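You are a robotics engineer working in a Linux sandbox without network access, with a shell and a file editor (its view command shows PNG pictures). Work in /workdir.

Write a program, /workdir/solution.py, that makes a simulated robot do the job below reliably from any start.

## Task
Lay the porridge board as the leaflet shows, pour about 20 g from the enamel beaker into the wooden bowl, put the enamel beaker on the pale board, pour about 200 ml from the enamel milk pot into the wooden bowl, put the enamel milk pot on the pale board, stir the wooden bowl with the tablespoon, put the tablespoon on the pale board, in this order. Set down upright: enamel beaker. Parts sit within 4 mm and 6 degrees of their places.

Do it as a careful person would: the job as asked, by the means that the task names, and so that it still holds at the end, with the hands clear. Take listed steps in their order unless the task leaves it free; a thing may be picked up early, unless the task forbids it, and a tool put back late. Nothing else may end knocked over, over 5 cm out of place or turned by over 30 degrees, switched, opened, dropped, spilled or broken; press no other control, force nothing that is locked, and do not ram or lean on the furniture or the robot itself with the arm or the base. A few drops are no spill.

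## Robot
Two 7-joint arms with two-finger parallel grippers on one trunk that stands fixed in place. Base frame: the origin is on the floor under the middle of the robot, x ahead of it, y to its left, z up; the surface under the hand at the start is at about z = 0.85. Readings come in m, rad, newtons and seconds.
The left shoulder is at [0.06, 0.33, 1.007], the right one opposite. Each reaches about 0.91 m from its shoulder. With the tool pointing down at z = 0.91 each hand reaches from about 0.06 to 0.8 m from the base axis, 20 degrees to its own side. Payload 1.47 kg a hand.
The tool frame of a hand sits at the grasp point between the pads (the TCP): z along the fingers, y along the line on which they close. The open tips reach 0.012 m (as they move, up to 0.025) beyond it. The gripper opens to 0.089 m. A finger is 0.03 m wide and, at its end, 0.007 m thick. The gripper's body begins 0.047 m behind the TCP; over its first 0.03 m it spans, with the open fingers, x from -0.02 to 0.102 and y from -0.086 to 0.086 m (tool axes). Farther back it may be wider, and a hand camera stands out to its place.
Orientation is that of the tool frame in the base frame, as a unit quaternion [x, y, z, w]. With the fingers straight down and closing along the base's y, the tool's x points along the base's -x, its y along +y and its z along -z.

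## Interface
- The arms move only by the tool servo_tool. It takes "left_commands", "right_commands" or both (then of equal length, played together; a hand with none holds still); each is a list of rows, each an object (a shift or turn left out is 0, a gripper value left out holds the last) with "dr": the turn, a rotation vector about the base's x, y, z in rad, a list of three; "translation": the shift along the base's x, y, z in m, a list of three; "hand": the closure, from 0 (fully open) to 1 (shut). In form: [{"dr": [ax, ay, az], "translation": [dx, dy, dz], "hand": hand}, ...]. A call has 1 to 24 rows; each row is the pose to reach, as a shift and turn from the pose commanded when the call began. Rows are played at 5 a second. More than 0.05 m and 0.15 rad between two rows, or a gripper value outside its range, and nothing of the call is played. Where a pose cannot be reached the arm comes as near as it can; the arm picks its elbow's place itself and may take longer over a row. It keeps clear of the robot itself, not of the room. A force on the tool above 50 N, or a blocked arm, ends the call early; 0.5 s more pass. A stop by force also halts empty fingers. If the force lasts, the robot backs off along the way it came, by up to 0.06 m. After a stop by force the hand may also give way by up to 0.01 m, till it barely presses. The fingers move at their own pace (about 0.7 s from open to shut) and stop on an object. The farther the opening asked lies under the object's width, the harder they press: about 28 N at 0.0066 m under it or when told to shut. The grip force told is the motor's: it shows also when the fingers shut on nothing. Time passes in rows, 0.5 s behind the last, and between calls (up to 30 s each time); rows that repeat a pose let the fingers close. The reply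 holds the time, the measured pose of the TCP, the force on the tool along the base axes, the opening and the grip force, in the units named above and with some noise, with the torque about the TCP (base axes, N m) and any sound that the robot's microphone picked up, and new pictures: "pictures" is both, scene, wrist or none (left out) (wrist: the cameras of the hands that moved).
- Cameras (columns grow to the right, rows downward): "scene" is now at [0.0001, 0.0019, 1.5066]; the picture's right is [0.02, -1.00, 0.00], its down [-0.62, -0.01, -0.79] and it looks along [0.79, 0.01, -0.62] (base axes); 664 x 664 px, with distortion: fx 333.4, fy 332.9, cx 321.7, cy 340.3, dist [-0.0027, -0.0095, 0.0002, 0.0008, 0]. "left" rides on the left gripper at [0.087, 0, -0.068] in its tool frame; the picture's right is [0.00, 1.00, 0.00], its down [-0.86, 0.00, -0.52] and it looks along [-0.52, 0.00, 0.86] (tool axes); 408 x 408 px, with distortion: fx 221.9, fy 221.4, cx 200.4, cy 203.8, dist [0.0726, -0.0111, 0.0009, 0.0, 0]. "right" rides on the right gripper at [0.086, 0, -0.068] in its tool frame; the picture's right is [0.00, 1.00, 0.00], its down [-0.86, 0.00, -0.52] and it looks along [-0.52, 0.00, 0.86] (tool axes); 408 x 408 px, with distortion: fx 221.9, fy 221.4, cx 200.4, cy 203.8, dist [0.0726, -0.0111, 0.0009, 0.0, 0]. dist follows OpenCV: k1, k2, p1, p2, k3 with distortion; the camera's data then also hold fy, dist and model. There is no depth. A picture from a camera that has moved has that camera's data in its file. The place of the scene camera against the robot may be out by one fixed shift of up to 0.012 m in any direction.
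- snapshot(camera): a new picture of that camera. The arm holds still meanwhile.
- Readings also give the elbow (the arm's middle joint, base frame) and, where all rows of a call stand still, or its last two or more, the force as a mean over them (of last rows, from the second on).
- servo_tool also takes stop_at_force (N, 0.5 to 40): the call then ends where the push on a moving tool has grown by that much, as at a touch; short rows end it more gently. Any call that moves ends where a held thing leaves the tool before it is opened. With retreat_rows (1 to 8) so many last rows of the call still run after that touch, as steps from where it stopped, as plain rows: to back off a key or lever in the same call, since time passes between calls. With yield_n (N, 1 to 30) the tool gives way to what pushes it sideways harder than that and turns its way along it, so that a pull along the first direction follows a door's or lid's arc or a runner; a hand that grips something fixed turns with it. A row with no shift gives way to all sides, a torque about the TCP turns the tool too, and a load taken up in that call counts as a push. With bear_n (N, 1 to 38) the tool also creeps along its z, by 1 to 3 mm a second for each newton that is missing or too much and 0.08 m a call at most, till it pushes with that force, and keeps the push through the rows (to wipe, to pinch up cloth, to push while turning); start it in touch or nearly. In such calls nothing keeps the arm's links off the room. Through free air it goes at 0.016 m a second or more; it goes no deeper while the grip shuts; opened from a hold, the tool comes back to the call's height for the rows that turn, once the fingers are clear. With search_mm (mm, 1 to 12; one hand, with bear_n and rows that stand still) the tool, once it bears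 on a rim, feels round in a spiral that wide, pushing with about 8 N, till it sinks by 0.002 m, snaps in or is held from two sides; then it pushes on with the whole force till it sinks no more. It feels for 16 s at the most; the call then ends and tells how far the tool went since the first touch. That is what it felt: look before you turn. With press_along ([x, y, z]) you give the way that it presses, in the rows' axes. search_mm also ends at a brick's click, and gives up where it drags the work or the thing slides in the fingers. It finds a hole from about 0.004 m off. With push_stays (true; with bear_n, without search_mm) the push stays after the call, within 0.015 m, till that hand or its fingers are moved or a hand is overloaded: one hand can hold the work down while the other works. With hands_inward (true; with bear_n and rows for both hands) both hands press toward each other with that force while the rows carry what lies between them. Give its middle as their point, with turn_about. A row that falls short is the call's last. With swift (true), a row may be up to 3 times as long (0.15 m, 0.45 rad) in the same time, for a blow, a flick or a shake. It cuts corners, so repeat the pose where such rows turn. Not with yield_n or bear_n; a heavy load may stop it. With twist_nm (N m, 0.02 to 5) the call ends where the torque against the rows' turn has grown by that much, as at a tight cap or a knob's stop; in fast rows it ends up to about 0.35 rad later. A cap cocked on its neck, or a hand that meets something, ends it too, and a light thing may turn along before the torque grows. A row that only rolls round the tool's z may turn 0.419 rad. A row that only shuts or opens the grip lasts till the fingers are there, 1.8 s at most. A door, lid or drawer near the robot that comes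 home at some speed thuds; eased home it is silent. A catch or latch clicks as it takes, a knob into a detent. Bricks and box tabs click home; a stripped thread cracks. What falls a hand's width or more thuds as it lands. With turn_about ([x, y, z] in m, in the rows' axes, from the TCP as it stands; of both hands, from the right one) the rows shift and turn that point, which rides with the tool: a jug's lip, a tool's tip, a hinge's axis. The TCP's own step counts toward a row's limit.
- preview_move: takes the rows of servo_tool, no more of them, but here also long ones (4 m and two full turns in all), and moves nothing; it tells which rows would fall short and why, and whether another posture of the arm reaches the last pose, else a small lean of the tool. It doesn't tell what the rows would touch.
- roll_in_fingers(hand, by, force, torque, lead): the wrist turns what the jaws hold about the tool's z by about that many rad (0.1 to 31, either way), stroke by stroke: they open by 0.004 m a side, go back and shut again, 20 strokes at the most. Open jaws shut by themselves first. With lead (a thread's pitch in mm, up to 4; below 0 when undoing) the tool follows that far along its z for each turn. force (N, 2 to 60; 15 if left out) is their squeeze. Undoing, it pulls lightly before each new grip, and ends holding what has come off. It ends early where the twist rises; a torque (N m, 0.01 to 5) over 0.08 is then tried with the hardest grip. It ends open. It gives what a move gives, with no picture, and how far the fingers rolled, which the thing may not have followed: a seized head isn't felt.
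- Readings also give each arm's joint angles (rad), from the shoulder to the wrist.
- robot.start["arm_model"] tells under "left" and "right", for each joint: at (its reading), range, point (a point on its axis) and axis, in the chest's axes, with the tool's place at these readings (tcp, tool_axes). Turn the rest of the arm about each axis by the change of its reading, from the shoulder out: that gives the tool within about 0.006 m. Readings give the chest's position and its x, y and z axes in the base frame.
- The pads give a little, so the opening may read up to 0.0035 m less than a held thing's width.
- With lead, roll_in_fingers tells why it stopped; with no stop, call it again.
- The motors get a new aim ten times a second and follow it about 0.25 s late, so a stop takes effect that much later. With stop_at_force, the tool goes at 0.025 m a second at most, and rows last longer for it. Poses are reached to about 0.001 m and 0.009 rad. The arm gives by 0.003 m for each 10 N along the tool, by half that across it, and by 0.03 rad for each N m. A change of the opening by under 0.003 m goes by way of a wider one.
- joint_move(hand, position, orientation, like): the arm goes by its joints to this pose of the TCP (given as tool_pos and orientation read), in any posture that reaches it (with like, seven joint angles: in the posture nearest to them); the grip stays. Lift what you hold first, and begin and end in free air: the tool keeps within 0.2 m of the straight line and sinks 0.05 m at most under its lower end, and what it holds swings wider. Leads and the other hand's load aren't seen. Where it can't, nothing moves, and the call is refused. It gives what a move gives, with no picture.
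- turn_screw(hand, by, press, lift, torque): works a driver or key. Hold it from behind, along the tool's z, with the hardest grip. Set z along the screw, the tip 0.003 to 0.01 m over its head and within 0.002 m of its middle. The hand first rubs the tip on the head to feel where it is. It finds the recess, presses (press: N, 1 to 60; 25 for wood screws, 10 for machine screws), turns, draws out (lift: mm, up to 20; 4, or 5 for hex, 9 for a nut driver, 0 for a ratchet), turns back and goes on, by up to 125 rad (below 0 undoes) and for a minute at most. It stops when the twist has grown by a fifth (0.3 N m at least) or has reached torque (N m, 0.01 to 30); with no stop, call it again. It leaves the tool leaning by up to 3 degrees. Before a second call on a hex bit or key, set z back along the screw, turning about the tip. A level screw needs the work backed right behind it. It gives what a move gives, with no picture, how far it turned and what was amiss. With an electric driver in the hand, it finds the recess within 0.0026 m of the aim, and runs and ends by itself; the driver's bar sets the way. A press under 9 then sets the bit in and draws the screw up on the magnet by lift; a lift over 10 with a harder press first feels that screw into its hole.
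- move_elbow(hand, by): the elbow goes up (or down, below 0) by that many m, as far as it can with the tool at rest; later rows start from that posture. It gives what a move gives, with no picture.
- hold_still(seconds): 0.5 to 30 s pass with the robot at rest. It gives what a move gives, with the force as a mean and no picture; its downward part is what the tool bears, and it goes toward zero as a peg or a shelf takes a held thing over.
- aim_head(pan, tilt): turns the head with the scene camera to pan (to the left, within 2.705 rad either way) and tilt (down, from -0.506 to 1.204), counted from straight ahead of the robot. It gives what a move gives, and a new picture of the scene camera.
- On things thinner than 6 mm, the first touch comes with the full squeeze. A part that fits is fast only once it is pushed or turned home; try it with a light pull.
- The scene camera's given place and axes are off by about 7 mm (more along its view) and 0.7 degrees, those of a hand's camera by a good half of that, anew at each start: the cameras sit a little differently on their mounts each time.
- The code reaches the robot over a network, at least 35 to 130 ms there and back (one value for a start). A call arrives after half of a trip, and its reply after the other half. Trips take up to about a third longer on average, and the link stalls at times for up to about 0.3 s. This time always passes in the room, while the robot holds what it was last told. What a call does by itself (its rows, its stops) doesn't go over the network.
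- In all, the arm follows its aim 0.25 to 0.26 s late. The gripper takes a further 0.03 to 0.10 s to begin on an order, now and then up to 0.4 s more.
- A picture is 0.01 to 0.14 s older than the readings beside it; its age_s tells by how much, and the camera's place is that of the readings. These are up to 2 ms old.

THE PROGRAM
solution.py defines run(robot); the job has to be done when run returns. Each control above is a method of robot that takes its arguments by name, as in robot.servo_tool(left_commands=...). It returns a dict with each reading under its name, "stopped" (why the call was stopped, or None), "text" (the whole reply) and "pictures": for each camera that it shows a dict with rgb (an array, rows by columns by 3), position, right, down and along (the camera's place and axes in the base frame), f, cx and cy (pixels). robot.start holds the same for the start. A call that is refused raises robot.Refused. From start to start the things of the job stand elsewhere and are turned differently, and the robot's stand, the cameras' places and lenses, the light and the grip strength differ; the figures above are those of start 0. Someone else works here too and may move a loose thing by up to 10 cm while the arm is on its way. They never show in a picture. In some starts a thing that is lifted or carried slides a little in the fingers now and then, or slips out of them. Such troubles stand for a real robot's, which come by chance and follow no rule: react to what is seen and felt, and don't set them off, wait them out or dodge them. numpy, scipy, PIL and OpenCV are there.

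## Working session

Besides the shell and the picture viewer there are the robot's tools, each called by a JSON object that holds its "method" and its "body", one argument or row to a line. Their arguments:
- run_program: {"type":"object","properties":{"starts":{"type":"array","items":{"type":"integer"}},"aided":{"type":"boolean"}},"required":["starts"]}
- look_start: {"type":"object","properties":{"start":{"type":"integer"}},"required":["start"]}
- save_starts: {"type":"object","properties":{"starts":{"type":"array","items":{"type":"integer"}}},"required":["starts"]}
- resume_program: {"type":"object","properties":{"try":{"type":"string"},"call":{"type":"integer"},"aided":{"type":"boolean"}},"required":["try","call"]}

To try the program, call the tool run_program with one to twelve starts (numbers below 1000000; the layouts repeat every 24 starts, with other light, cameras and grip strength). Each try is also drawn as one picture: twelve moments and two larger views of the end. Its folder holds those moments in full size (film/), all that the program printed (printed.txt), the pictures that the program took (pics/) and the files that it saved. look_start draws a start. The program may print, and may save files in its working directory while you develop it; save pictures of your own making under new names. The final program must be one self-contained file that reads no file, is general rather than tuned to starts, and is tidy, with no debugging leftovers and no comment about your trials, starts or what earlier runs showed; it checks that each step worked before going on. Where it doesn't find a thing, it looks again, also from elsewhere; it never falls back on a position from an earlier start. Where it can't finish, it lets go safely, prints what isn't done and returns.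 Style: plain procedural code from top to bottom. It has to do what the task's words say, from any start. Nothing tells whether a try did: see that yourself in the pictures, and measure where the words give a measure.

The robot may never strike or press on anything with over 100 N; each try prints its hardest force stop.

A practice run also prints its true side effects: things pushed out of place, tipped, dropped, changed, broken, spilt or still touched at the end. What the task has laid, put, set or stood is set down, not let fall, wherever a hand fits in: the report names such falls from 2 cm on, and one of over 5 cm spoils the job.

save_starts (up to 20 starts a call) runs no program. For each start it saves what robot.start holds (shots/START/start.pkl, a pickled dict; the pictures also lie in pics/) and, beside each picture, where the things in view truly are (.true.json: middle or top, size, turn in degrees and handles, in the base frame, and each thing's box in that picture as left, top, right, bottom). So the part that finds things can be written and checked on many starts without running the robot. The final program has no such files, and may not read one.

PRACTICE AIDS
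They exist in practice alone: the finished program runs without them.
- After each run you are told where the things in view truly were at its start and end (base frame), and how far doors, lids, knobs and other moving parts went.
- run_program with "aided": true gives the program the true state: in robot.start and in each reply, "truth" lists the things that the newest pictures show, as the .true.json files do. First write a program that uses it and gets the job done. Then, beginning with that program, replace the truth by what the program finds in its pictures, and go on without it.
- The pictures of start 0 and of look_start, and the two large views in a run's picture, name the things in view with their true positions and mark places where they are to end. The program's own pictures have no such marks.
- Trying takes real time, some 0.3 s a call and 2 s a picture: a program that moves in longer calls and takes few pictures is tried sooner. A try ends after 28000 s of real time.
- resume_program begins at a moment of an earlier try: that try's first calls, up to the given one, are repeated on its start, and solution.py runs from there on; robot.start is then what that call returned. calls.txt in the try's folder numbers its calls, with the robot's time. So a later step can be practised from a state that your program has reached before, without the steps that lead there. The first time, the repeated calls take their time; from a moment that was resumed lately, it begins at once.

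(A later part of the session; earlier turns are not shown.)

```bash
cd /workdir; cat dev/p7_handle.py dev/p8_steps.py dev/dbg.py
```

```text
# ---------------------------------------------------------------- taking and setting down

# Opening on the way in and out, and the narrowest and widest opening of a proper hold.
FINGERS = {
    BOWL: (0.035, 0.003, 0.012), POT: (0.035, 0.003, 0.014), BEAKER: (0.085, 0.046, 0.058),
    RASPBERRY: (0.066, 0.041, 0.053), HAZELNUT: (0.066, 0.041, 0.053), SPOON: (0.04, 0.005, 0.019),
}
# How far a held thing may plausibly sit from a first guess, along and about the tool's axes.
LOOSE = {name: (0.002, 0.0005, 0.002, 0.03 if name in (BOWL, POT) else 0.005, 0.03, 0.02 if name in (BOWL, POT) else 0.005)
         for name in FINGERS}
# Heights at which a thing's lowest point clears the boards, the bowl and the pot.
LEVELS = (0.888, 0.938, 0.975)


def grasps(name):
    """Tool poses in the thing's frame at which it can be held, each with a cost."""
    found = []
    if name == SPOON:
        for yaw, lean, cost in ((0, 30, 0), (0, 15, 0.3), (0, 42, 0.3), (0, 0, 0.8), (180, 0, 1), (180, 20, 1.5)):
            lean = np.radians(lean)
            tip = shift(-0.045, 0, 0.002 + 0.015 * np.sin(lean)) @ pointing(np.radians(yaw), lean)
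            found.append((tip @ shift(0, 0, -tip_reach(0.013)), cost))
        return found
    for yaw in degrees(range(0, 360, 15)):
        if name in JARS:
            leans = (52, 64, 76) if tilt_of(things[name]) > 0.7 else (0, 20, 38, 52)
            found += [(shift(0, 0, 0.036) @ pointing(yaw, np.radians(lean)) @ shift(0, 0, -0.008), abs(lean - 20) / 60)
                      for lean in leans]
        if name == BEAKER:
            found += [(shift(0, 0, 0.062) @ pointing(yaw, np.radians(lean)) @ shift(0, 0, -0.006), abs(lean - 68) / 25)
                      for lean in (45, 58, 68)]
        for side in (np.pi / 2, -np.pi / 2):
            if name == BOWL:
                rim = turn(0, 0, yaw) @ shift(0.0715, 0, 0.049) @ turn(0, np.radians(17.5), 0)
                found += [(rim @ pointing(side, lean) @ shift(0, 0, -0.01), 2 * lean) for lean in degrees(0, 20)]
            if name == POT and abs(np.cos(yaw)) < 0.75:
                rim = turn(0, 0, yaw) @ shift(0.0515, 0, 0.084)
                found += [(rim @ pointing(side, lean) @ shift(0, 0, -0.008), 1.5 * lean + abs(np.cos(yaw)) / 2)
                          for lean in degrees(0, 20)]
    return found


def away(poses):
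    """The two tool poses by which the open fingers leave each of the poses, or come to it in reverse."""
    near = poses @ shift(0, 0, -0.035)
    slope = np.hypot(poses[..., 0, 2], poses[..., 1, 2])
    near[..., 2, 3] += 0.05 * np.maximum(slope - 0.5, 0)
    return np.stack([near, shift(0, 0, 0.03) @ near @ shift(0, 0, -0.01)], -3)


def raised(name, poses, level):
    """The thing's poses lifted, if need be, until its lowest point is at the level."""
    poses = np.array(poses)
    poses[..., 2, 3] += np.maximum(level - moved(poses, skin(name))[..., 2].min(-1), 0)
    return poses


def carrying(name, start, goals, levels):
    """Ways (as poses of the thing) from a start up to a level, across, and down to each goal; and their costs."""
    poses, costs = goals
    ways = [np.stack([np.broadcast_to(raised(name, start, level), poses.shape), raised(name, poses, level), poses], 1)
            for level in levels]
    swing = np.linalg.norm(turn_between(start, poses), axis=1)
    return np.concatenate(ways), np.concatenate([costs + 0.25 * swing + 4 * (level - levels[0]) for level in levels])


def turned(places, costs, step=30):
    """Goals that are each of the places turned all round, with the places' costs."""
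    yaws = np.array([turn(0, 0, yaw) for yaw in degrees(range(0, 360, step))])
    return (np.array(places)[:, None] @ yaws).reshape(-1, 4, 4), np.repeat(costs, len(yaws))


def plan_grasp(hand, name, routes):
    """The best grasp after which the arm can follow one of routes(grip): its tool pose and cost, or None."""
    width, heads = FINGERS[name][0], []
    for grasp, cost in grasps(name):
        pose = things[name] @ grasp
        head = np.r_[away(pose)[::-1], [pose, shift(0.02 * UP) @ pose]]
        room = clearance(head[None], width, name, None, np.zeros(4, bool)).min()
        if room > 0.003 and stretch(hand, head).max() < 0.64:
            heads.append((head, np.linalg.inv(grasp), cost + 30 * max(0.02 - room, 0)))
    ways, costs, grips = [], [], []
    for head, grip, cost in heads:
        poses, route_costs = routes(grip)
        ways.append(np.concatenate([np.broadcast_to(head, (len(poses), 4, 4, 4)), poses @ np.linalg.inv(grip)], 1))
        costs.append(cost + route_costs + 0.15 * np.linalg.norm(turn_between(pointing(bearing(hand, head[0, :3, 3])), head[0])))
        grips.append(np.broadcast_to(grip, (len(poses), 4, 4)))
    if not ways:
        return None
    ways, costs, grips = map(np.concatenate, (ways, costs, grips))
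    best = choose(hand, ways, costs, width, name, grips, range(3, ways.shape[1]))
    return best and (ways[best[0], 2], best[1])


def held_fit(name, pose, grip, picture):
    """How a held thing sits in the fingers: as it did, unless the picture clearly shows that it has slid."""
    def fitted(start, free, reaches):
        poses, agreed = fit({name: pose @ start}, [picture], {name: free}, reaches, pivots={name: np.linalg.inv(start)})
        return np.linalg.inv(pose) @ poses[name], agreed

    best, best_score = grip, fitted(grip, (3e-4, 3e-4, 3e-4, 0.004, 0.004, 0.004), (0.002, 0.002))[1] + 0.08
    down = -pose[2, :3] * (1, 0, 1)
    for angle in degrees(0, 8, -8, 16, -16, 26, -26):
        for drop in (0, 0.005, 0.011):
            start, score = fitted(shift(drop * down) @ turn(0, angle, 0) @ grip, LOOSE[name], (0.005, 0.003, 0.002))
            slide = np.linalg.norm(moved(start, skin(name)) - moved(grip, skin(name)), axis=1).mean()
            score -= 6 * slide + 0.3 * np.linalg.norm(turn_between(grip, start))
            if slide > (0.002 if name in JARS else 0.0035) and score > best_score:
                best, best_score = start, score
    return best


def check_hold():
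    """Look at the held thing and note how it sits in the fingers; return the picture."""
    hand, name = state["hand"], state["held"]
    if not FINGERS[name][1] < read(hand, "width") < FINGERS[name][2]:
        raise Slipped(f"the {name} is not in the fingers")
    picture, pose = take_picture(hand), tool(hand)
    grip = held_fit(name, pose, state["grip"], picture)
    debug_hold(name, pose, state["grip"], pose @ grip, 0, picture)
    state["grip"], things[name] = grip, pose @ grip
    return picture


def carry(poses, step=0.03, swing=0.12):
    """Lead the held thing through the poses."""
    hand, name = state["hand"], state["held"]
    arrived = move(hand, np.asarray(poses) @ np.linalg.inv(state["grip"]), step, swing)
    things[name] = tool(hand) @ state["grip"]
    if not arrived:
        raise Slipped(f"the {name} could not be carried all the way")


def release():
    """Open the fingers and take the hand clear."""
    hand, name = state["hand"], state["held"]
    things[name] = tool(hand) @ state["grip"]
    set_fingers(hand, FINGERS[name][0])
    state["held"] = None
    way = away(tool(hand))
    move(hand, [*way, shift(0.03 * UP) @ way[1]], 0.02)


def grasp(hand, name, pose, picture):
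    """Look once more from close by, then close the fingers at the pose and lift; tell whether that worked."""
    before = things[name]
    if not move(hand, away(pose)[1:], width=FINGERS[name][0]):
        return False
    close_up = take_picture(hand)
    after = None if missing(name, close_up, 0.55) else find(name, [picture, close_up], guess=before)
    if after is None:
        return False
    things[name] = after
    change = turn_between(before, after)
    if apart(before, after) > 0.015 or np.linalg.norm(change) > 0.3:
        return False
    pose = shift(middle(name, after)) @ turn(change) @ shift(-middle(name, before)) @ pose
    near = away(pose)[0]
    move(hand, [near], 0.02)
    move(hand, [near])
    state.update(hand=hand, held=name, grip=np.linalg.inv(pose) @ after)
    if move(hand, [pose], 0.006, stop_at_force=5) and FINGERS[name][1] < set_fingers(hand, 0) < FINGERS[name][2]:
        state["grip"] = np.linalg.inv(pose) @ after
        debug("grasped", name, read(hand, "width"), (tool(hand) - pose)[:3, 3], versus(name))
        carry([shift(0.015 * UP) @ after], 0.01)
        check_hold()
        return True
    release()
    things[name] = after
    return False


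def take(name, routes, hands=HANDS):
    """Take a thing so that one of routes(grip) can follow, first bringing it within better reach if need be."""
    for _ in range(8):
        for hand in HANDS:
            rest(hand)
        keep_track()
        for ways, candidates in ((routes, hands), (relay_routes(name), HANDS)):
            plans = {hand: plan_grasp(hand, name, ways) for hand in candidates}
            plans = {hand: plan for hand, plan in plans.items() if plan}
            if plans:
                break
        else:
            raise Trouble(f"neither hand can get at the {name}")
        hand = min(plans, key=lambda each: plans[each][1])
        for _ in range(3):
            picture = search(name, hand)
            plan = picture["camera"] == hand and plan_grasp(hand, name, ways)
            if not plan:
                rest(picture["camera"])
                plan = plan_grasp(hand, name, ways)
            if not plan or grasp(hand, name, plan[0], picture):
                break
        if state["held"] and ways is routes:
            return
        if state["held"] and not set_down(lambda: relay_goals(name)):
            raise Trouble(f"there is no room to set the {name} down")
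    raise Trouble(f"the {name} could not be taken")


def relay_goals(name):
    """Free places on the table in front, where both hands reach well."""
    places, costs = [], []
    for x in (0.3, 0.36, 0.42):
        for y in np.arange(-0.25, 0.4, 0.07):
            points = np.r_[ring(0.1 if name in (SPOON, BOWL, POT) else 0.05, 0, 16), [(0, 0, 0)]] + (x, y, TABLE + 0.01)
            if gap_to_tall(points, name).min() > 0.02 and gap_to_flat(points).min() > 0.009:
                places.append(shift(x, y, TABLE))
                costs.append(8 * np.hypot(x - 0.38, y - 0.15))
    poses, costs = turned(np.reshape(places, (-1, 4, 4))[np.argsort(costs)[:6]], np.sort(costs)[:6])
    if name == SPOON:
        costs = costs + 2 * (1 - poses[:, :2, 0] @ (0.8, -0.6))
    return poses, costs


def relay_routes(name):
    goals = relay_goals(name)
    return lambda grip: carrying(name, things[name], goals, LEVELS[2:])


def set_down(goals):
    """Carry the held thing to one of goals(), set it down there and let go; tell whether one was in reach."""
    hand, name = state["hand"], state["held"]
    for _ in range(4):
        keep_track()
        poses, costs = carrying(name, things[name], goals(), LEVELS)
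        ways = poses @ np.linalg.inv(state["grip"])
        ways = np.concatenate([ways, away(ways[:, -1])], 1)
        best = choose(hand, ways, costs, FINGERS[name][0], name, state["grip"], range(3), travel=[1], least=0.002)
        if not best:
            return False
        *way, goal = poses[best[0]]
        carry([*way, shift(0.02 * UP) @ goal])
        picture = check_hold()
        if name in RECESS and support(name, goal[None, :3, 3])[0] > TABLE:
            board = things[BOARD]
            if missing(BOARD, picture, 0.7):
                continue
            things[BOARD] = fit({BOARD: board}, [picture], {BOARD: (0.001, 0.001, 1e-6, 1e-6, 1e-6, 0.005)})[0][BOARD]
            goal = things[BOARD] @ np.linalg.inv(board) @ goal
        lower(goal)
        release()
        return True
    return False


def lower(goal):
    """Bring the held thing down on the goal until it bears on something."""
    hand, name = state["hand"], state["held"]
    above = shift((0.014 if name in JARS else 0.012) * UP) @ goal
    carry([above], 0.01, 0.06)
    carry([above], 0.01, 0.06)
    move(hand, [shift(-0.035 * UP) @ tool(hand)], 0.0025, stop_at_force=4)
    height = (tool(hand) @ state["grip"])[2, 3] - goal[2, 3]
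    debug("lowered", name, "%.4f" % height, (tool(hand) @ state["grip"] - goal)[:2, 3], state["reading"]["stopped"] is not None)
    if name in JARS and height > 0.005 and goal[2, 3] > TABLE:
        call("servo_tool", **{f"{hand}_commands": [{}] * 5}, bear_n=8, search_mm=4, press_along=(-UP).tolist())
        debug("felt", state["reading"]["text"][:400], (tool(hand) @ state["grip"] - goal)[:3, 3])


# ---------------------------------------------------------------- the job


def put(name, goals, in_place):
    """Set a thing, held or not, on one of goals(), until a look shows that it is in its place."""
    for _ in range(6):
        try:
            if state["held"] is None:
                take(name, lambda grip: carrying(name, things[name], goals(), LEVELS[2:]))
            hand = state["hand"]
            if not set_down(goals) and not set_down(lambda: relay_goals(name)):
                raise Trouble(f"there is no room to set the {name} down")
        except Slipped as trouble:
            recover(trouble)
            continue
        if in_place(name, hand):
            return
    raise Trouble(f"the {name} would not come to its place")


def recover(trouble):
    """Get the hand free after a slip or a blocked move, setting down whatever it still holds."""
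    debug("recover", trouble)
    hand, name = state["hand"], state["held"]
    if name and FINGERS[name][1] < read(hand, "width") < FINGERS[name][2]:
        try:
            check_hold()
            if set_down(lambda: relay_goals(name)):
                return
        except Slipped:
            pass
        if FINGERS[name][1] < read(hand, "width") < FINGERS[name][2]:
            move(hand, [shift(-0.25 * UP) @ tool(hand)], 0.004, stop_at_force=4)
    if state["held"]:
        release()
        things[name] = upright(name, things[name])
        rest(search(name, hand)["camera"])


def recess(name):
    return turned([things[BOARD] @ shift(RECESS[name])], [0.0], 15 if name in JARS else 30)


def in_recess(name, hand):
    """Look from two sides whether a part sits level in the middle of its recess."""
    first = search(name, hand)
    point = middle(name, things[name])
    second = look(first["camera"], point, 0.25, bearing(first["camera"], point) - 1.0 * SIDE[first["camera"]], 50)
    free = {BOARD: freedom(BOARD), name: (0.005, 0.005, 0.002, 0.05, 0.05, 1e-6)}
    things.update(fit({BOARD: things[BOARD], name: things[name]}, [first, second] if second else [first], free)[0])
    off = (np.linalg.inv(things[BOARD]) @ things[name])[:3, 3] - RECESS[name]
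    debug("in recess?", name, off, np.degrees(tilt_of(things[name])), versus(name))
    return np.linalg.norm(off) < 0.003 and tilt_of(things[name]) < np.radians(4.5)


def lay(name):
    put(name, lambda: recess(name), in_recess)


def pale_places(name):
    """Places on the pale board, cheapest where they leave most room for the other tools."""
    board = things[PALE] @ turn(0, 0, 0 if things[PALE][0, 1] > 0 else np.pi) @ shift(0, 0, SLAB[PALE][2])
    best = {BEAKER: (0.0, 0.04), POT: (0.1, 0.005), SPOON: (0.05, -0.04)}[name]
    spots = np.array([(x, y) for x in np.arange(-0.13, 0.135, 0.01) for y in np.arange(-0.055, 0.06, 0.01)])
    costs = (10 if name == SPOON else 60) * np.linalg.norm(np.c_[np.abs(spots[:, 0]), spots[:, 1]] - best, axis=1)
    costs += 2.0 * (spots[:, 0] < 0) * (name == POT)
    poses, costs = turned([board @ shift(*spot, 0) for spot in spots], costs, 15 if name == SPOON else 30)
    points = moved(poses, skin(name))
    foot = points[:, skin(name)[:, 2] < 0.01]
    edge = (np.array(SLAB[PALE][:2]) / 2 - np.abs(moved(np.linalg.inv(board), foot)[..., :2])).min((1, 2))
    room = gap_to_tall(points, name).min(1)
    costs = costs + 60 * np.maximum(0.014 - edge, 0) + 60 * np.maximum(0.025 - room, 0)
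    order = np.flatnonzero((edge > 0.002) & (room > 0.006))
    order = order[np.argsort(costs[order])]
    order = np.r_[order[:60], order[60:600:7], order[600::37]]
    return poses[order], costs[order]


def on_pale_board(name, hand):
    search(name, hand)
    local = np.linalg.inv(things[PALE]) @ things[name]
    debug("on pale?", name, local[:3, 3], versus(name))
    return (np.abs(local[:2, 3]) < np.array(SLAB[PALE][:2]) / 2 - 0.015).all() and tilt_of(local) < 0.1


def put_away(name):
    put(name, lambda: pale_places(name), on_pale_board)


def pouring(name, grip, headings, tilts):
    """Poses (headings x tilts) of a vessel that tips into the bowl toward each heading."""
    tool_axes = np.linalg.inv(grip)
    toward = -tool_axes[:2, 3] if name == POT else tool_axes[:2, 2]
    lip = turn(0, 0, np.arctan2(toward[1], toward[0])) @ shift(WALL[name][-1][0], 0, WALL[name][-1][1])
    angles, aheads, heights = np.transpose(LIP_PATH[name])
    tipped = [shift(np.interp(tilt, angles, aheads), 0, np.interp(tilt, angles, heights)) @ turn(0, np.radians(tilt), 0)
              for tilt in tilts]
    poses = tipped @ np.linalg.inv(lip)
    poses[:, 2, 3] += np.maximum(0.107 - moved(poses @ tool_axes, [CAMERA])[:, 0, 2], 0)
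    return np.array([standing(*things[BOWL][:3, 3], heading) for heading in headings])[:, None] @ poses


def stirring(headings, slopes):
    """Poses of the spoon above the bowl and with its tip on the bowl's floor, for each heading and slope."""
    poses = np.array([standing(*things[BOWL][:3, 3], heading) @ shift(0, 0, 0.0125) @ turn(0, slope, 0) @ shift(-0.099, 0, -0.014)
                      for heading in headings for slope in slopes])
    return np.stack([shift(0.075 * UP) @ poses, poses], 1)


def use_routes(name, grip):
    """Ways of a tool from where it is to its work at the bowl, and their costs."""
    headings = degrees(range(0, 360, 15))
    if name == SPOON:
        work = stirring(headings, degrees(62, 52))
    else:
        work = pouring(name, grip, headings, [point[0] for point in LIP_PATH[name]])
    start = raised(name, things[name], LEVELS[2])
    over = raised(name, work[:, 0], LEVELS[2])
    costs = 0.25 * np.linalg.norm(turn_between(start, over), axis=1)
    return np.concatenate([np.broadcast_to(start, (len(work), 1, 4, 4)), over[:, None], work], 1), costs


def bring_to_bowl(name):
    """Take a tool and hold it over the bowl; return the heading that its work is planned for."""
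    for _ in range(4):
        try:
            take(name, lambda grip: use_routes(name, grip), ["left"])
            keep_track()
            poses, costs = use_routes(name, state["grip"])
            best = choose(state["hand"], poses @ np.linalg.inv(state["grip"]), costs, float(read(state["hand"], "width")),
                          name, state["grip"], range(poses.shape[1]), least=0.002)
            if not best:
                raise Slipped(f"the {name} sits badly in the fingers")
            carry(poses[best[0], :3], 0.025, 0.1)
            return poses[best[0], 2:]
        except Slipped as trouble:
            recover(trouble)
    raise Trouble(f"the {name} could not be brought to the bowl")


def use(name):
    work = bring_to_bowl(name)
    carry(work[1:]); check_hold()
    carry(work[::-1][1:])


LIP_PATH = {
    BEAKER: ((0, -0.01, 0.17), (60, -0.01, 0.122), (90, -0.012, 0.086), (112, -0.005, 0.086)),
    POT: ((0, -0.03, 0.175), (45, 0.015, 0.145), (70, 0.025, 0.11), (88, 0.025, 0.085)),
}
STEPS = [(f"lay the {name} on the porridge board", lay, name) for name in RECESS] + [
    ("pour 20 g from the enamel beaker", use, BEAKER), ("put the enamel beaker on the pale board", put_away, BEAKER),
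    ("pour 200 ml from the enamel milk pot", use, POT), ("put the enamel milk pot on the pale board", put_away, POT),
    ("stir the wooden bowl", use, SPOON), ("put the tablespoon on the pale board", put_away, SPOON)]


def run(robot):
    state.update(robot=robot, reading=robot.start, arms=robot.start["arm_model"], chest=shift(robot.start["chest position"]),
                 errors={camera: np.zeros(6) for camera in (*HANDS, "scene")}, hand="left", held=None,
                 surroundings=[])
    done = 0
    try:
        survey()
        debug_all()
        for text, step, name in STEPS:
            debug("STEP", text)
            step(name)
            done += 1
    except (Trouble, robot.Refused) as trouble:
        print(f"Stopped: {trouble}.")
        recover(trouble)
    for hand in HANDS:
        rest(hand)
    for text, _, _ in STEPS[done:]:
        print(f"Not done: {text}.")
import pickle, time, sys, copy, traceback
np.set_printoptions(precision=4, suppress=True, linewidth=170)
PICS = []; T0 = time.time(); CALLS = [0]; TAG = [""]; SAVES = {}; LOG = []; TRUTH = {}
def debug(*a):
    if a and a[0] == "STEP": TAG[0] = a[1]; checkpoint()
    print("[%d %.0f|%.0f]" % (CALLS[0], state["reading"].get("time", 0), time.time() - T0), *a)
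def checkpoint():
    SAVES[CALLS[0]] = copy.deepcopy(({k: v for k, v in state.items() if k not in ("robot", "reading")}, dict(things)))
def true_pose(t):
    n = t["name"]; yaw = np.radians(t["yaw"])
    if n == PALE: return standing(*t.get("top", t.get("centre"))[:2], TABLE, yaw)
    c = np.array(t["centre"]); T = standing(c[0], c[1], c[2] - t["size"][2] / 2, yaw)
    return T @ shift(-0.02, 0, 0) if n == POT else T
_call = call
def call(control, **arguments):
    CALLS[0] += 1
    r = _call(control, **arguments)
    LOG.append((CALLS[0], control, {k: v for k, v in r.items() if k not in ("pictures", "text", "truth", "arm_model")}))
    if r.get("stopped"): debug("   stopped:", control, r["stopped"])
    return r
def take_picture(camera):
    CALLS[0] += 1
    r = state["robot"].snapshot(camera=camera)
    if not PICS: print(list(r.keys()))
    raw = r["pictures"][camera]
    p = dict(raw); p.update(cam=camera, tag="%d %s" % (CALLS[0], sys._getframe(1).f_code.co_name), call=CALLS[0], truth=r.get("truth"), tool={h: tool(h) for h in HANDS},
        width={h: float(read(h, "width")) for h in HANDS}, joints={h: read(h, "joint angles") for h in HANDS}, time=state["reading"]["time"],
        things=dict(things), errors=dict(state["errors"]), held=state["held"], hand=state["hand"], grip=state.get("grip"), surroundings=state["surroundings"])
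    p["rgb"] = cv2.imencode(".png", raw["rgb"])[1]
    PICS.append(p); checkpoint()
    for t in p["truth"] or ():
        if t["name"] in NAMES and "centre" in t: TRUTH[t["name"]] = t
    debug("   picture", len(PICS) - 1, camera, p["tag"])
    return develop(raw, camera)
def versus(name, pose=None):
    if name not in TRUTH: return ""
    t = TRUTH[name]; pose = things[name] if pose is None else pose
    c = moved(pose, [{POT: (0.02, 0, 0.05), SPOON: (0, 0, 0.0095), BOARD: (0, 0, 0.008), PALE: (0, 0, 0.0055)}.get(name, (0, 0, t["size"][2] / 2))])[0]
    return "| err mm %s yaw %.0f/%.0f tilt %.1f/%.0f" % (np.round(1000 * (c - t["centre"]), 1), np.degrees(yaw_of(pose)), t["yaw"], np.degrees(tilt_of(pose)), t["tilt"])
def debug_all():
    for n in things: debug("   ", n, things[n][:3, 3], versus(n))
def debug_hold(name, pose, old, fitted, score, picture):
    was = pose @ old
    debug("hold", name, "score %.2f" % score, "width %.4f" % read(state["hand"], "width"), "moved mm", np.round(1000 * (middle(name, fitted) - middle(name, was)), 1),
          "deg", np.round(np.degrees(turn_between(was, fitted)), 1), versus(name, fitted))
def setup(robot):
    arms = robot.start.get("arm_model") or pickle.load(open("/workdir/shots/0/start.pkl", "rb"))["arm_model"]
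    state.update(robot=robot, reading=robot.start, arms=arms, chest=shift(robot.start["chest position"]))
def restore(robot, run, number):
    saves = pickle.load(open(f"/workdir/runs/{run}/saves.pkl", "rb"))
    s, t = saves[max(k for k in saves if k <= number)]
    state.update(s); things.clear(); things.update(t); state.update(robot=robot, reading=robot.start); CALLS[0] = number
def dump():
    pickle.dump((LOG, PICS), open("log.pkl", "wb")); pickle.dump(SAVES, open("saves.pkl", "wb"))
SIGNS = []
def debug_signs(signs): SIGNS[:] = signs
_run = run
def main(robot): _run(robot)
def run(robot):
    try: main(robot)
    except Exception: traceback.print_exc(file=sys.stdout)
    finally: dump(); print("wall", time.time() - T0, "cpu", time.process_time())
```

```bash
cd /workdir; cat dev/off.py dev/mock.py; cat /tmp/mk.sh; for f in /tmp/t9.py /tmp/v1.py /tmp/v2.py /tmp/v3.py /tmp/ih.py /tmp/ih2.py /tmp/ih3.py; do echo "### $f"; cat $f; done; ls runs
```

```text
import sys,time; sys.path.insert(0,'/workdir/dev')
for f in ('p1_head','p2_motion','p3_plan','p4_see','p5_find','p6_look','p7_handle','p8_steps','dbg'):
    try: exec(compile(open(f'/workdir/dev/{f}.py').read(),f+'.py','exec'))
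    except FileNotFoundError: pass
from data import *
from sheet import sheet
NAMES=(BOARD,PALE,BOWL,POT,RASPBERRY,HAZELNUT,BEAKER,SPOON)
class R0: start=pickle.load(open('/workdir/shots/0/start.pkl','rb'))
setup(R0)
def reset(): state['errors']={c:np.zeros(6) for c in ('left','right','scene')}; things.clear(); state['surroundings']=[]
reset()
def dev(p):
    r=dict(R0.start)
    for h in HANDS:
        r[h+'_tool_pos']=p['tool'][h][:3,3]; r[h+'_orientation']=Rotation.from_matrix(p['tool'][h][:3,:3]).as_quat(); r[h+'_width']=p['width'][h]; r[h+'_joint angles']=p['joints'][h] if 'joints' in p else np.array([0,-2.,0,0.5,0,0,0])
    state['reading']=r; q=develop(p,p['cam']); q['id']=p.get('id'); q['tag']=p['tag']; return q
def truth(p): return {t['name']:true_pose(t) for t in p['truth'] if t['name'] in NAMES}
def load(run): return pickle.load(open(f'/workdir/runs/{run}/log.pkl','rb'))[1]
def show(pic,poses,k=2,mask=None):
    im=np.clip(pic['rgb'],0,255).astype(np.uint8)
    if mask is not None: im=np.where(mask[...,None]>0,im,im//2+np.uint8([0,0,90]))
    im=cv2.resize(im,None,fx=k,fy=k,interpolation=cv2.INTER_CUBIC)
    for n,T in poses.items():
        v=lens(pic)@T
        if v[2,3]<0.02: continue
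        for s in SHAPES[n]:
            for u,w in (pixels(v,outline(v,s,3)[0])+0.5)*k-0.5: cv2.circle(im,(int(round(u)),int(round(w))),0 if k>2 else 1,(0,255,0),-1)
    return im
def calibrate_true(pics,T):
    poses={n:T[n] for n in (BOARD,PALE) if n in T}
    old=dict(things); things.update(T)
    r=fit(poses,pics,{n:(1e-6,)*6 for n in poses},(.028,.02,.012,.006,.003,.003),sorted({p['camera'] for p in pics}))
    things.clear(); things.update(old); return r[1]
def tones_of(pic):
    logs=np.log(np.maximum(pic['rgb'],0)+8)
    tones = cv2.transform(logs, np.array([[1, -1, 0], [0, 1, -1], [1 / 3, 1 / 3, 1 / 3]]))
    samples = tones[::4, ::4].reshape(-1, 3)
    samples = samples[samples[:, 2] >= min(np.log(60), np.median(samples[:, 2]))]
    grey = np.zeros(3)
    for spread in (0.12, 0.08, 0.05, 0.05):
        weights = np.exp(-0.5 * ((samples[:, :2] - grey[:2]) ** 2).sum(1) / spread ** 2) + 1e-9
        grey = weights @ samples / weights.sum()
    return tones-grey
_load=load
def load(run):
    P=_load(run)
    for p in P:
        if p['rgb'].ndim<3: p['rgb']=cv2.imdecode(p['rgb'],1)
        for h in HANDS:
            if isinstance(p['tool'][h],tuple):
                a,b=p['tool'][h]; T=np.eye(4); T[:3,3]=a; T[:3,:3]=b if np.ndim(b)==2 else (b.as_matrix() if hasattr(b,'as_matrix') else Rotation.from_quat(b).as_matrix()); p['tool'][h]=T
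    return P

def recall(p):
    things.clear(); things.update(p['things']); state.update(errors=dict(p['errors']),held=p['held'],hand=p['hand'],grip=p['grip'],surroundings=p['surroundings']); return dev(p)
# kinematic stand-in: perception replaced by the truth
exec(open('/workdir/dev/off.py').read())
import json,glob
VERB=False; LAST=[]
class Refused(Exception): pass
class Mock:
    Refused=Refused
    def __init__(s,k):
        s.start=pickle.load(open(f'/workdir/shots/{k}/start.pkl','rb')); s.q={h:np.array(s.start[h+'_joint angles']) for h in HANDS}; s.w={h:OPEN for h in HANDS}; s.t=0
    def reply(s):
        r={'stopped':None,'time':s.t,'text':''}
        for h in HANDS:
            T=chain(h,s.q[h][None])[0][0]; r[h+'_tool_pos']=T[:3,3]; r[h+'_orientation']=Rotation.from_matrix(T[:3,:3]).as_quat(); r[h+'_joint angles']=s.q[h]; r[h+'_width']=s.w[h]; r[h+'_mean force']=np.zeros(3)
        return r
    def servo_tool(s,**k):
        for h in HANDS:
            if h+'_commands' in k:
                T=chain(h,s.q[h][None])[0][0]; P=[]
                for row in k[h+'_commands']:
                    p=turn(row.get('dr',[0,0,0]))@T; p[:3,3]=T[:3,3]+row.get('translation',[0,0,0]); P.append(p)
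                    if 'hand' in row: s.w[h]=OPEN*(1-row['hand']) if row['hand']<1 else np.mean(FINGERS[state['held']][1:])
                if k.get('stop_at_force')==4:
                    n=state['held']; z=(T@state['grip'])[:3,3]; P=[shift(0,0,support(n,z[None])[0]-z[2])@T]
                s.q[h]=follow(h,s.q[h],np.array([P]))[0][0,-1]; s.t+=0.2*len(P)+0.5
        return s.reply()
    def joint_move(s,hand,like,**k): s.q[hand]=np.array(like); s.t+=3; return s.reply()
    def hold_still(s,seconds): s.t+=seconds; return s.reply()
def truth_of(k):
    d=json.load(open(glob.glob(f'/workdir/shots/{k}/pics/*scene.true.json')[0])); d=d if isinstance(d,list) else d['things']
    T={}
    for t in d:
        if t['name'] in NAMES:
            T[t['name']]=true_pose(t)
            if t['name'] in JARS and t.get('tilt',0)>45:
                T[t['name']]=shift(*t['centre'])@turn(0,0,np.radians(LY[k]))@turn(0,np.pi/2,0)@shift(0,0,-0.026)
    if PALE not in T: T[PALE]=standing(0.722,0.335,TABLE,-np.pi/2)
    return T
LY={5:-90,8:180}
def survey():
    for h in HANDS: rest(h)
    things.clear(); things.update(TRUE); note_surroundings()
def keep_track(): pass
def take_picture(c): return {'camera':c}
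def missing(*a): return False
def find(name,pictures,area=None,guess=None,**k): return things[name]
def check_hold(): things[state['held']]=tool(state['hand'])@state['grip']
def fit(poses,*a,**k): return poses,1
def debug(*a):
    if VERB: print('[%.0f|%.1f]'%(state['reading']['time'],time.time()-T0),*a)
    if a[0]=='chose' and a[2]: LAST[:]=(f"{a[1][0]}{float(a[3].split()[1]):.1f}/{float(a[3].split()[3])*1000:.0f}",)
    if a[0]=='grasped': OUT.append('G'+LAST[0])
    if a[0]=='lowered': OUT.append('P'+LAST[0])
    if a[0]=='STEP': OUT.append('|')
    if a[0]=='recover' or a[0]=='move ended' and not 0.02<a[3]<0.024: OUT.append(str(a[:4]))
    if a[0]=='on pale?': OUT.append('(%.0f,%.0f)'%tuple(1000*a[2][:2]))
def trial(k,change=None):
    global TRUE,OUT
    TRUE=truth_of(k); OUT=[]; t=time.time()
    if change: change(TRUE)
    r=Mock(k); state['surroundings']=[]; run(r); print(k,'sim %.0f cpu %.0f'%(r.t,time.time()-t),*OUT,flush=True)
if __name__=='__main__':
    VERB=len(sys.argv)>2
    for k in eval(sys.argv[1]): trial(k)
cd /workdir; export OMP_NUM_THREADS=1 OPENBLAS_NUM_THREADS=1; (python3 dev/mock.py "range(0,24,2)" > /tmp/a.txt 2>&1 &  python3 dev/mock.py "range(1,24,2)" > /tmp/b.txt 2>&1; wait); cat /tmp/a.txt /tmp/b.txt | grep -v "Not done"
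### /tmp/t9.py
exec(open('/workdir/dev/off.py').read())
LOG=[]
def debug(*a): LOG.append(a)
LIKE_ENOUGH=0.0
from collections import defaultdict
tm=defaultdict(float)
for p in all_pictures(runs=('013_start1','013_start5','013_start8','013_start16')):
    if p['cam']!='scene': continue
    reset(); pic=dev(p); T=truth(p); line=''
    calibrate_true([pic],T)
    for n in NAMES:
        if n in SLAB and n in T and len(sys.argv)>1:
            things[n]=T[n]
            if n==PALE: note_surroundings()
            continue
        LOG.clear(); t=time.time(); pose=find(n,[pic],WORKTOP); tm[n]+=time.time()-t
        if pose is None: line+=f' | {n[:4]} none'; continue
        sc=max(l[2] for l in LOG); other=[l[2] for l in LOG if np.linalg.norm(l[3]-middle(n,pose))>0.03]
        if n in T:
            d=np.linalg.norm(middle(n,pose)[:2]-middle(n,T[n])[:2])*1000; dy=(np.degrees(yaw_of(pose)-yaw_of(T[n]))+180)%360-180
            line+=f" | {n[:4] if n[0]!='e' else n[7:11]} {sc:.2f}/{max(other+[0]):.2f} {d:3.0f}"+(f" {dy:4.0f}" if n in (BOARD,SPOON,POT) else f" {np.degrees(tilt_of(pose)):2.0f}" if n in JARS else '')+('!!' if d>30 else '')
        else: line+=f' | {n[:4]} {sc:.2f} ?'
        if sc>0.45: things[n]=pose
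        if n==PALE: note_surroundings()
    print(p['id'][-12:],line,flush=True)
print(dict(tm))
### /tmp/v1.py
exec(open('/workdir/dev/off.py').read())
import sys
run=sys.argv[1]; P=load(run); sel=eval(sys.argv[2]) if len(sys.argv)>2 else None
ims=[]
for i,p in enumerate(P):
    if (sel is None and 'check_hold' in p['tag']) or (sel is not None and i in sel):
        q=recall(p); n=p['held']
        im=show(q,{n:p['tool'][p['hand']]@p['grip']} if n and p['cam']!='scene' else p['things'],1 if p['cam']=='scene' else 2)
        cv2.putText(im,f"{i} {p['tag']} {n}",(3,24),0,0.8,(255,255,0),2); ims.append(im)
sheet(ims[:12],'/tmp/m0.png',4 if len(ims)>6 else 3,408 if len(ims)>6 else 540)
### /tmp/v2.py
exec(open('/workdir/dev/off.py').read())
import sys
OFF={POT:(0.02,0,0.05),SPOON:(0,0,0.0095),BOWL:(0,0,0.0315),BEAKER:(0,0,0.0425),RASPBERRY:(0,0,.026),HAZELNUT:(0,0,.026)}
for run in sys.argv[1:]:
    P=pickle.load(open(f'/workdir/runs/{run}/log.pkl','rb'))[1]; print(run); first=None
    for i,p in enumerate(P):
        n=p['held']
        if not n: first=None; continue
        if first is None: first=p['grip']; print(' ',n)
        t=[t for t in p['truth'] or () if t['name']==n]
        if not t: continue
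        t=t[0]; T=p['tool'][p['hand']]; c=moved(np.linalg.inv(T),[t['centre']])[0]
        print('    ',i,p['tag'],'true-first (tool mm)',np.round(1000*(c-moved(first,[OFF[n]])[0]),1),'tilt true %d by first %.1f'%(t['tilt'],np.degrees(tilt_of(T@first))),'width %.4f'%p['width'][p['hand']])
### /tmp/v3.py
exec(open('/workdir/dev/off.py').read())
import sys
run=sys.argv[1]; P=load(run); sel=eval(sys.argv[2]); n=sys.argv[3]; n={'H':HAZELNUT,'R':RASPBERRY,'B':BOWL,'P':POT,'K':BEAKER,'S':SPOON}[n]
half=int(sys.argv[4]) if len(sys.argv)>4 else 50
ims=[]
for i in sel:
    p=P[i]; q=recall(p); t=[t for t in p['truth'] or () if t['name']==n]
    c=pixels(lens(q),np.array(t[0]['centre']) if t else middle(n,things[n])); 
    im=cv2.getRectSubPix(np.clip(q['rgb'],0,255).astype(np.uint8),(2*half,2*half),tuple(map(float,c))); im=cv2.resize(im,(400,400),interpolation=cv2.INTER_CUBIC)
    cv2.putText(im,f"{i} {p['tag']} tilt {t[0]['tilt'] if t else ''}",(3,20),0,0.6,(255,255,0),2); ims.append(im)
sheet(ims,'/tmp/m0.png',4,400)
### /tmp/ih.py
exec(open('/workdir/dev/off.py').read())
OFF={POT:(0.02,0,0.05),SPOON:(0,0,0.0095),BOWL:(0,0,0.0315),BEAKER:(0,0,0.0425),RASPBERRY:(0,0,.026),HAZELNUT:(0,0,.026)}
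def cases(runs):
    for run in runs:
        P=load(run); first=None
        for i,p in enumerate(P):
            n=p['held']
            if not n: first=None; continue
            if first is None: first=p['grip']
            t=[t for t in p['truth'] or () if t['name']==n]
            if t and p['cam']!='scene': yield run,i,p,n,first,t[0]
def sagged(n,grip):
    return turn(np.sign(grip[1,3])*np.radians({POT:5.5,BOWL:-2.5}.get(n,0)),0,0)@grip
def err(n,T,t): return np.linalg.norm(moved(T,[OFF[n]])[0]-t['centre'])*1000, np.degrees(tilt_of(T))-t['tilt']
FREE={POT:(0.002,0.0005,0.002,0.04,0.03,0.02),BOWL:(0.002,0.0005,0.002,0.02,0.02,0.02),SPOON:(0.002,0.0005,0.001,0.01,0.03,0.01),BEAKER:(0.002,0.0005,0.002,0.005,0.03,0.005),RASPBERRY:(0.002,0.0005,0.002,0.005,0.01,0.005)}; FREE[HAZELNUT]=FREE[RASPBERRY]
if __name__=='__main__':
  for run,i,p,n,first,t in sorted(cases(('014_start0','014_start1','014_start23','014_start5')),key=lambda c:c[3]):
    q=recall(p); T=p['tool'][p['hand']]; g=sagged(n,first)
    r,a=fit({n:T@g},[q],{n:FREE[n]},(0.007,0.004,0.002,0.002),pivots={n:np.linalg.inv(g)}); r=r[n]
    d=np.linalg.inv(T)@r@np.linalg.inv(g)
    print(run[4:],i,n,'first %.1f %.0f sag %.1f %.0f fit %.1f %.0f agreed %.2f like %.2f'%(*err(n,T@first,t),*err(n,T@g,t),*err(n,r,t),a,likeness(n,r,q,open_view(q,n,r))[0][0]),np.round(d[:3,3]*1000,1),np.round(np.degrees(turn_between(np.eye(4),d)),1))
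### /tmp/ih2.py
__name__='x'; exec(open('/tmp/ih.py').read())
ims=[]
for run,i,p,n,first,t in cases(('014_start0','014_start1','014_start23','014_start5')):
    if n!=eval(sys.argv[1]): continue
    q=recall(p); T=p['tool'][p['hand']]; g=sagged(n,first)
    r,a=fit({n:T@g},[q],{n:FREE[n]},(0.007,0.004,0.002,0.002),pivots={n:np.linalg.inv(g)}); r=r[n]
    d=np.linalg.inv(T)@r@np.linalg.inv(g); ev=lambda X:np.round(1000*(moved(X,[OFF[n]])[0]-t['centre'])@T[:3,:3]*(1,np.sign(g[1,3]),1),1)
    print(run[4:],i,'first',ev(T@first),'sag',ev(T@g),'fit',ev(r),'%.0f agreed %.2f'%(err(n,r,t)[1],a),np.round(d[:3,3]*1000,1),np.round(np.degrees(turn_between(np.eye(4),d)),1))
    im=show(q,{n:r},2)
    for pts,_,_ in seams(lens(q)@r,n,60):
        for u,w in (pixels(lens(q)@r,pts)+0.5)*2-0.5: cv2.circle(im,(int(round(u)),int(round(w))),1,(0,255,255),-1)
    cv2.putText(im,f"{run[4:]} {i}",(3,24),0,0.8,(255,255,0),2); ims.append(im)
sheet(ims[::int(sys.argv[2])][:12],'/tmp/m0.png',4,450)
### /tmp/ih3.py
__name__='x'; exec(open('/tmp/ih.py').read())
import time
R={}
for run,i,p,n,first,t in sorted(cases(eval(sys.argv[1])),key=lambda c:c[3]):
    if len(sys.argv)>2 and n!=eval(sys.argv[2]): continue
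    q=recall(p); T=p['tool'][p['hand']]; g=sagged(n,first) if n==POT else first
    if err(n,T@g,t)[0]>5: tag='*'
    else: tag=' '
    out=[]; down=-T[2,:3]*(1,0,1); t0=time.time()
    for drop,ang in ((0,0),(0.004,0),(0.009,0),(0,10),(0.006,-12),(0,20)):
        g0=turn(0,-np.radians(ang),0)@shift(-drop*down)@g
        r=held_fit(n,T,g0,q); e=err(n,T@r,t)[0]; a=np.degrees(np.linalg.norm(turn_between(r,g)))
        out.append('%s%4.1f/%2.0f'%('=' if r is g0 else ' ',e,a))
        if tag==' ': R.setdefault((n,drop,ang),[]).append((e,a))
    print(tag,run[4:],i,n[:12],' '.join(out),'%.1fs'%((time.time()-t0)/6))
for k,v in R.items(): print(k,np.round(np.percentile(v,[50,90,100],axis=0).T,1).tolist())
003_start0
004_start0
005_start0
006_start0
007_start0
008_start0
009_start0
010_start0
011_start0
012_start0
013_start1
013_start16
013_start5
013_start8
014_start0
014_start1
014_start23
014_start5
```

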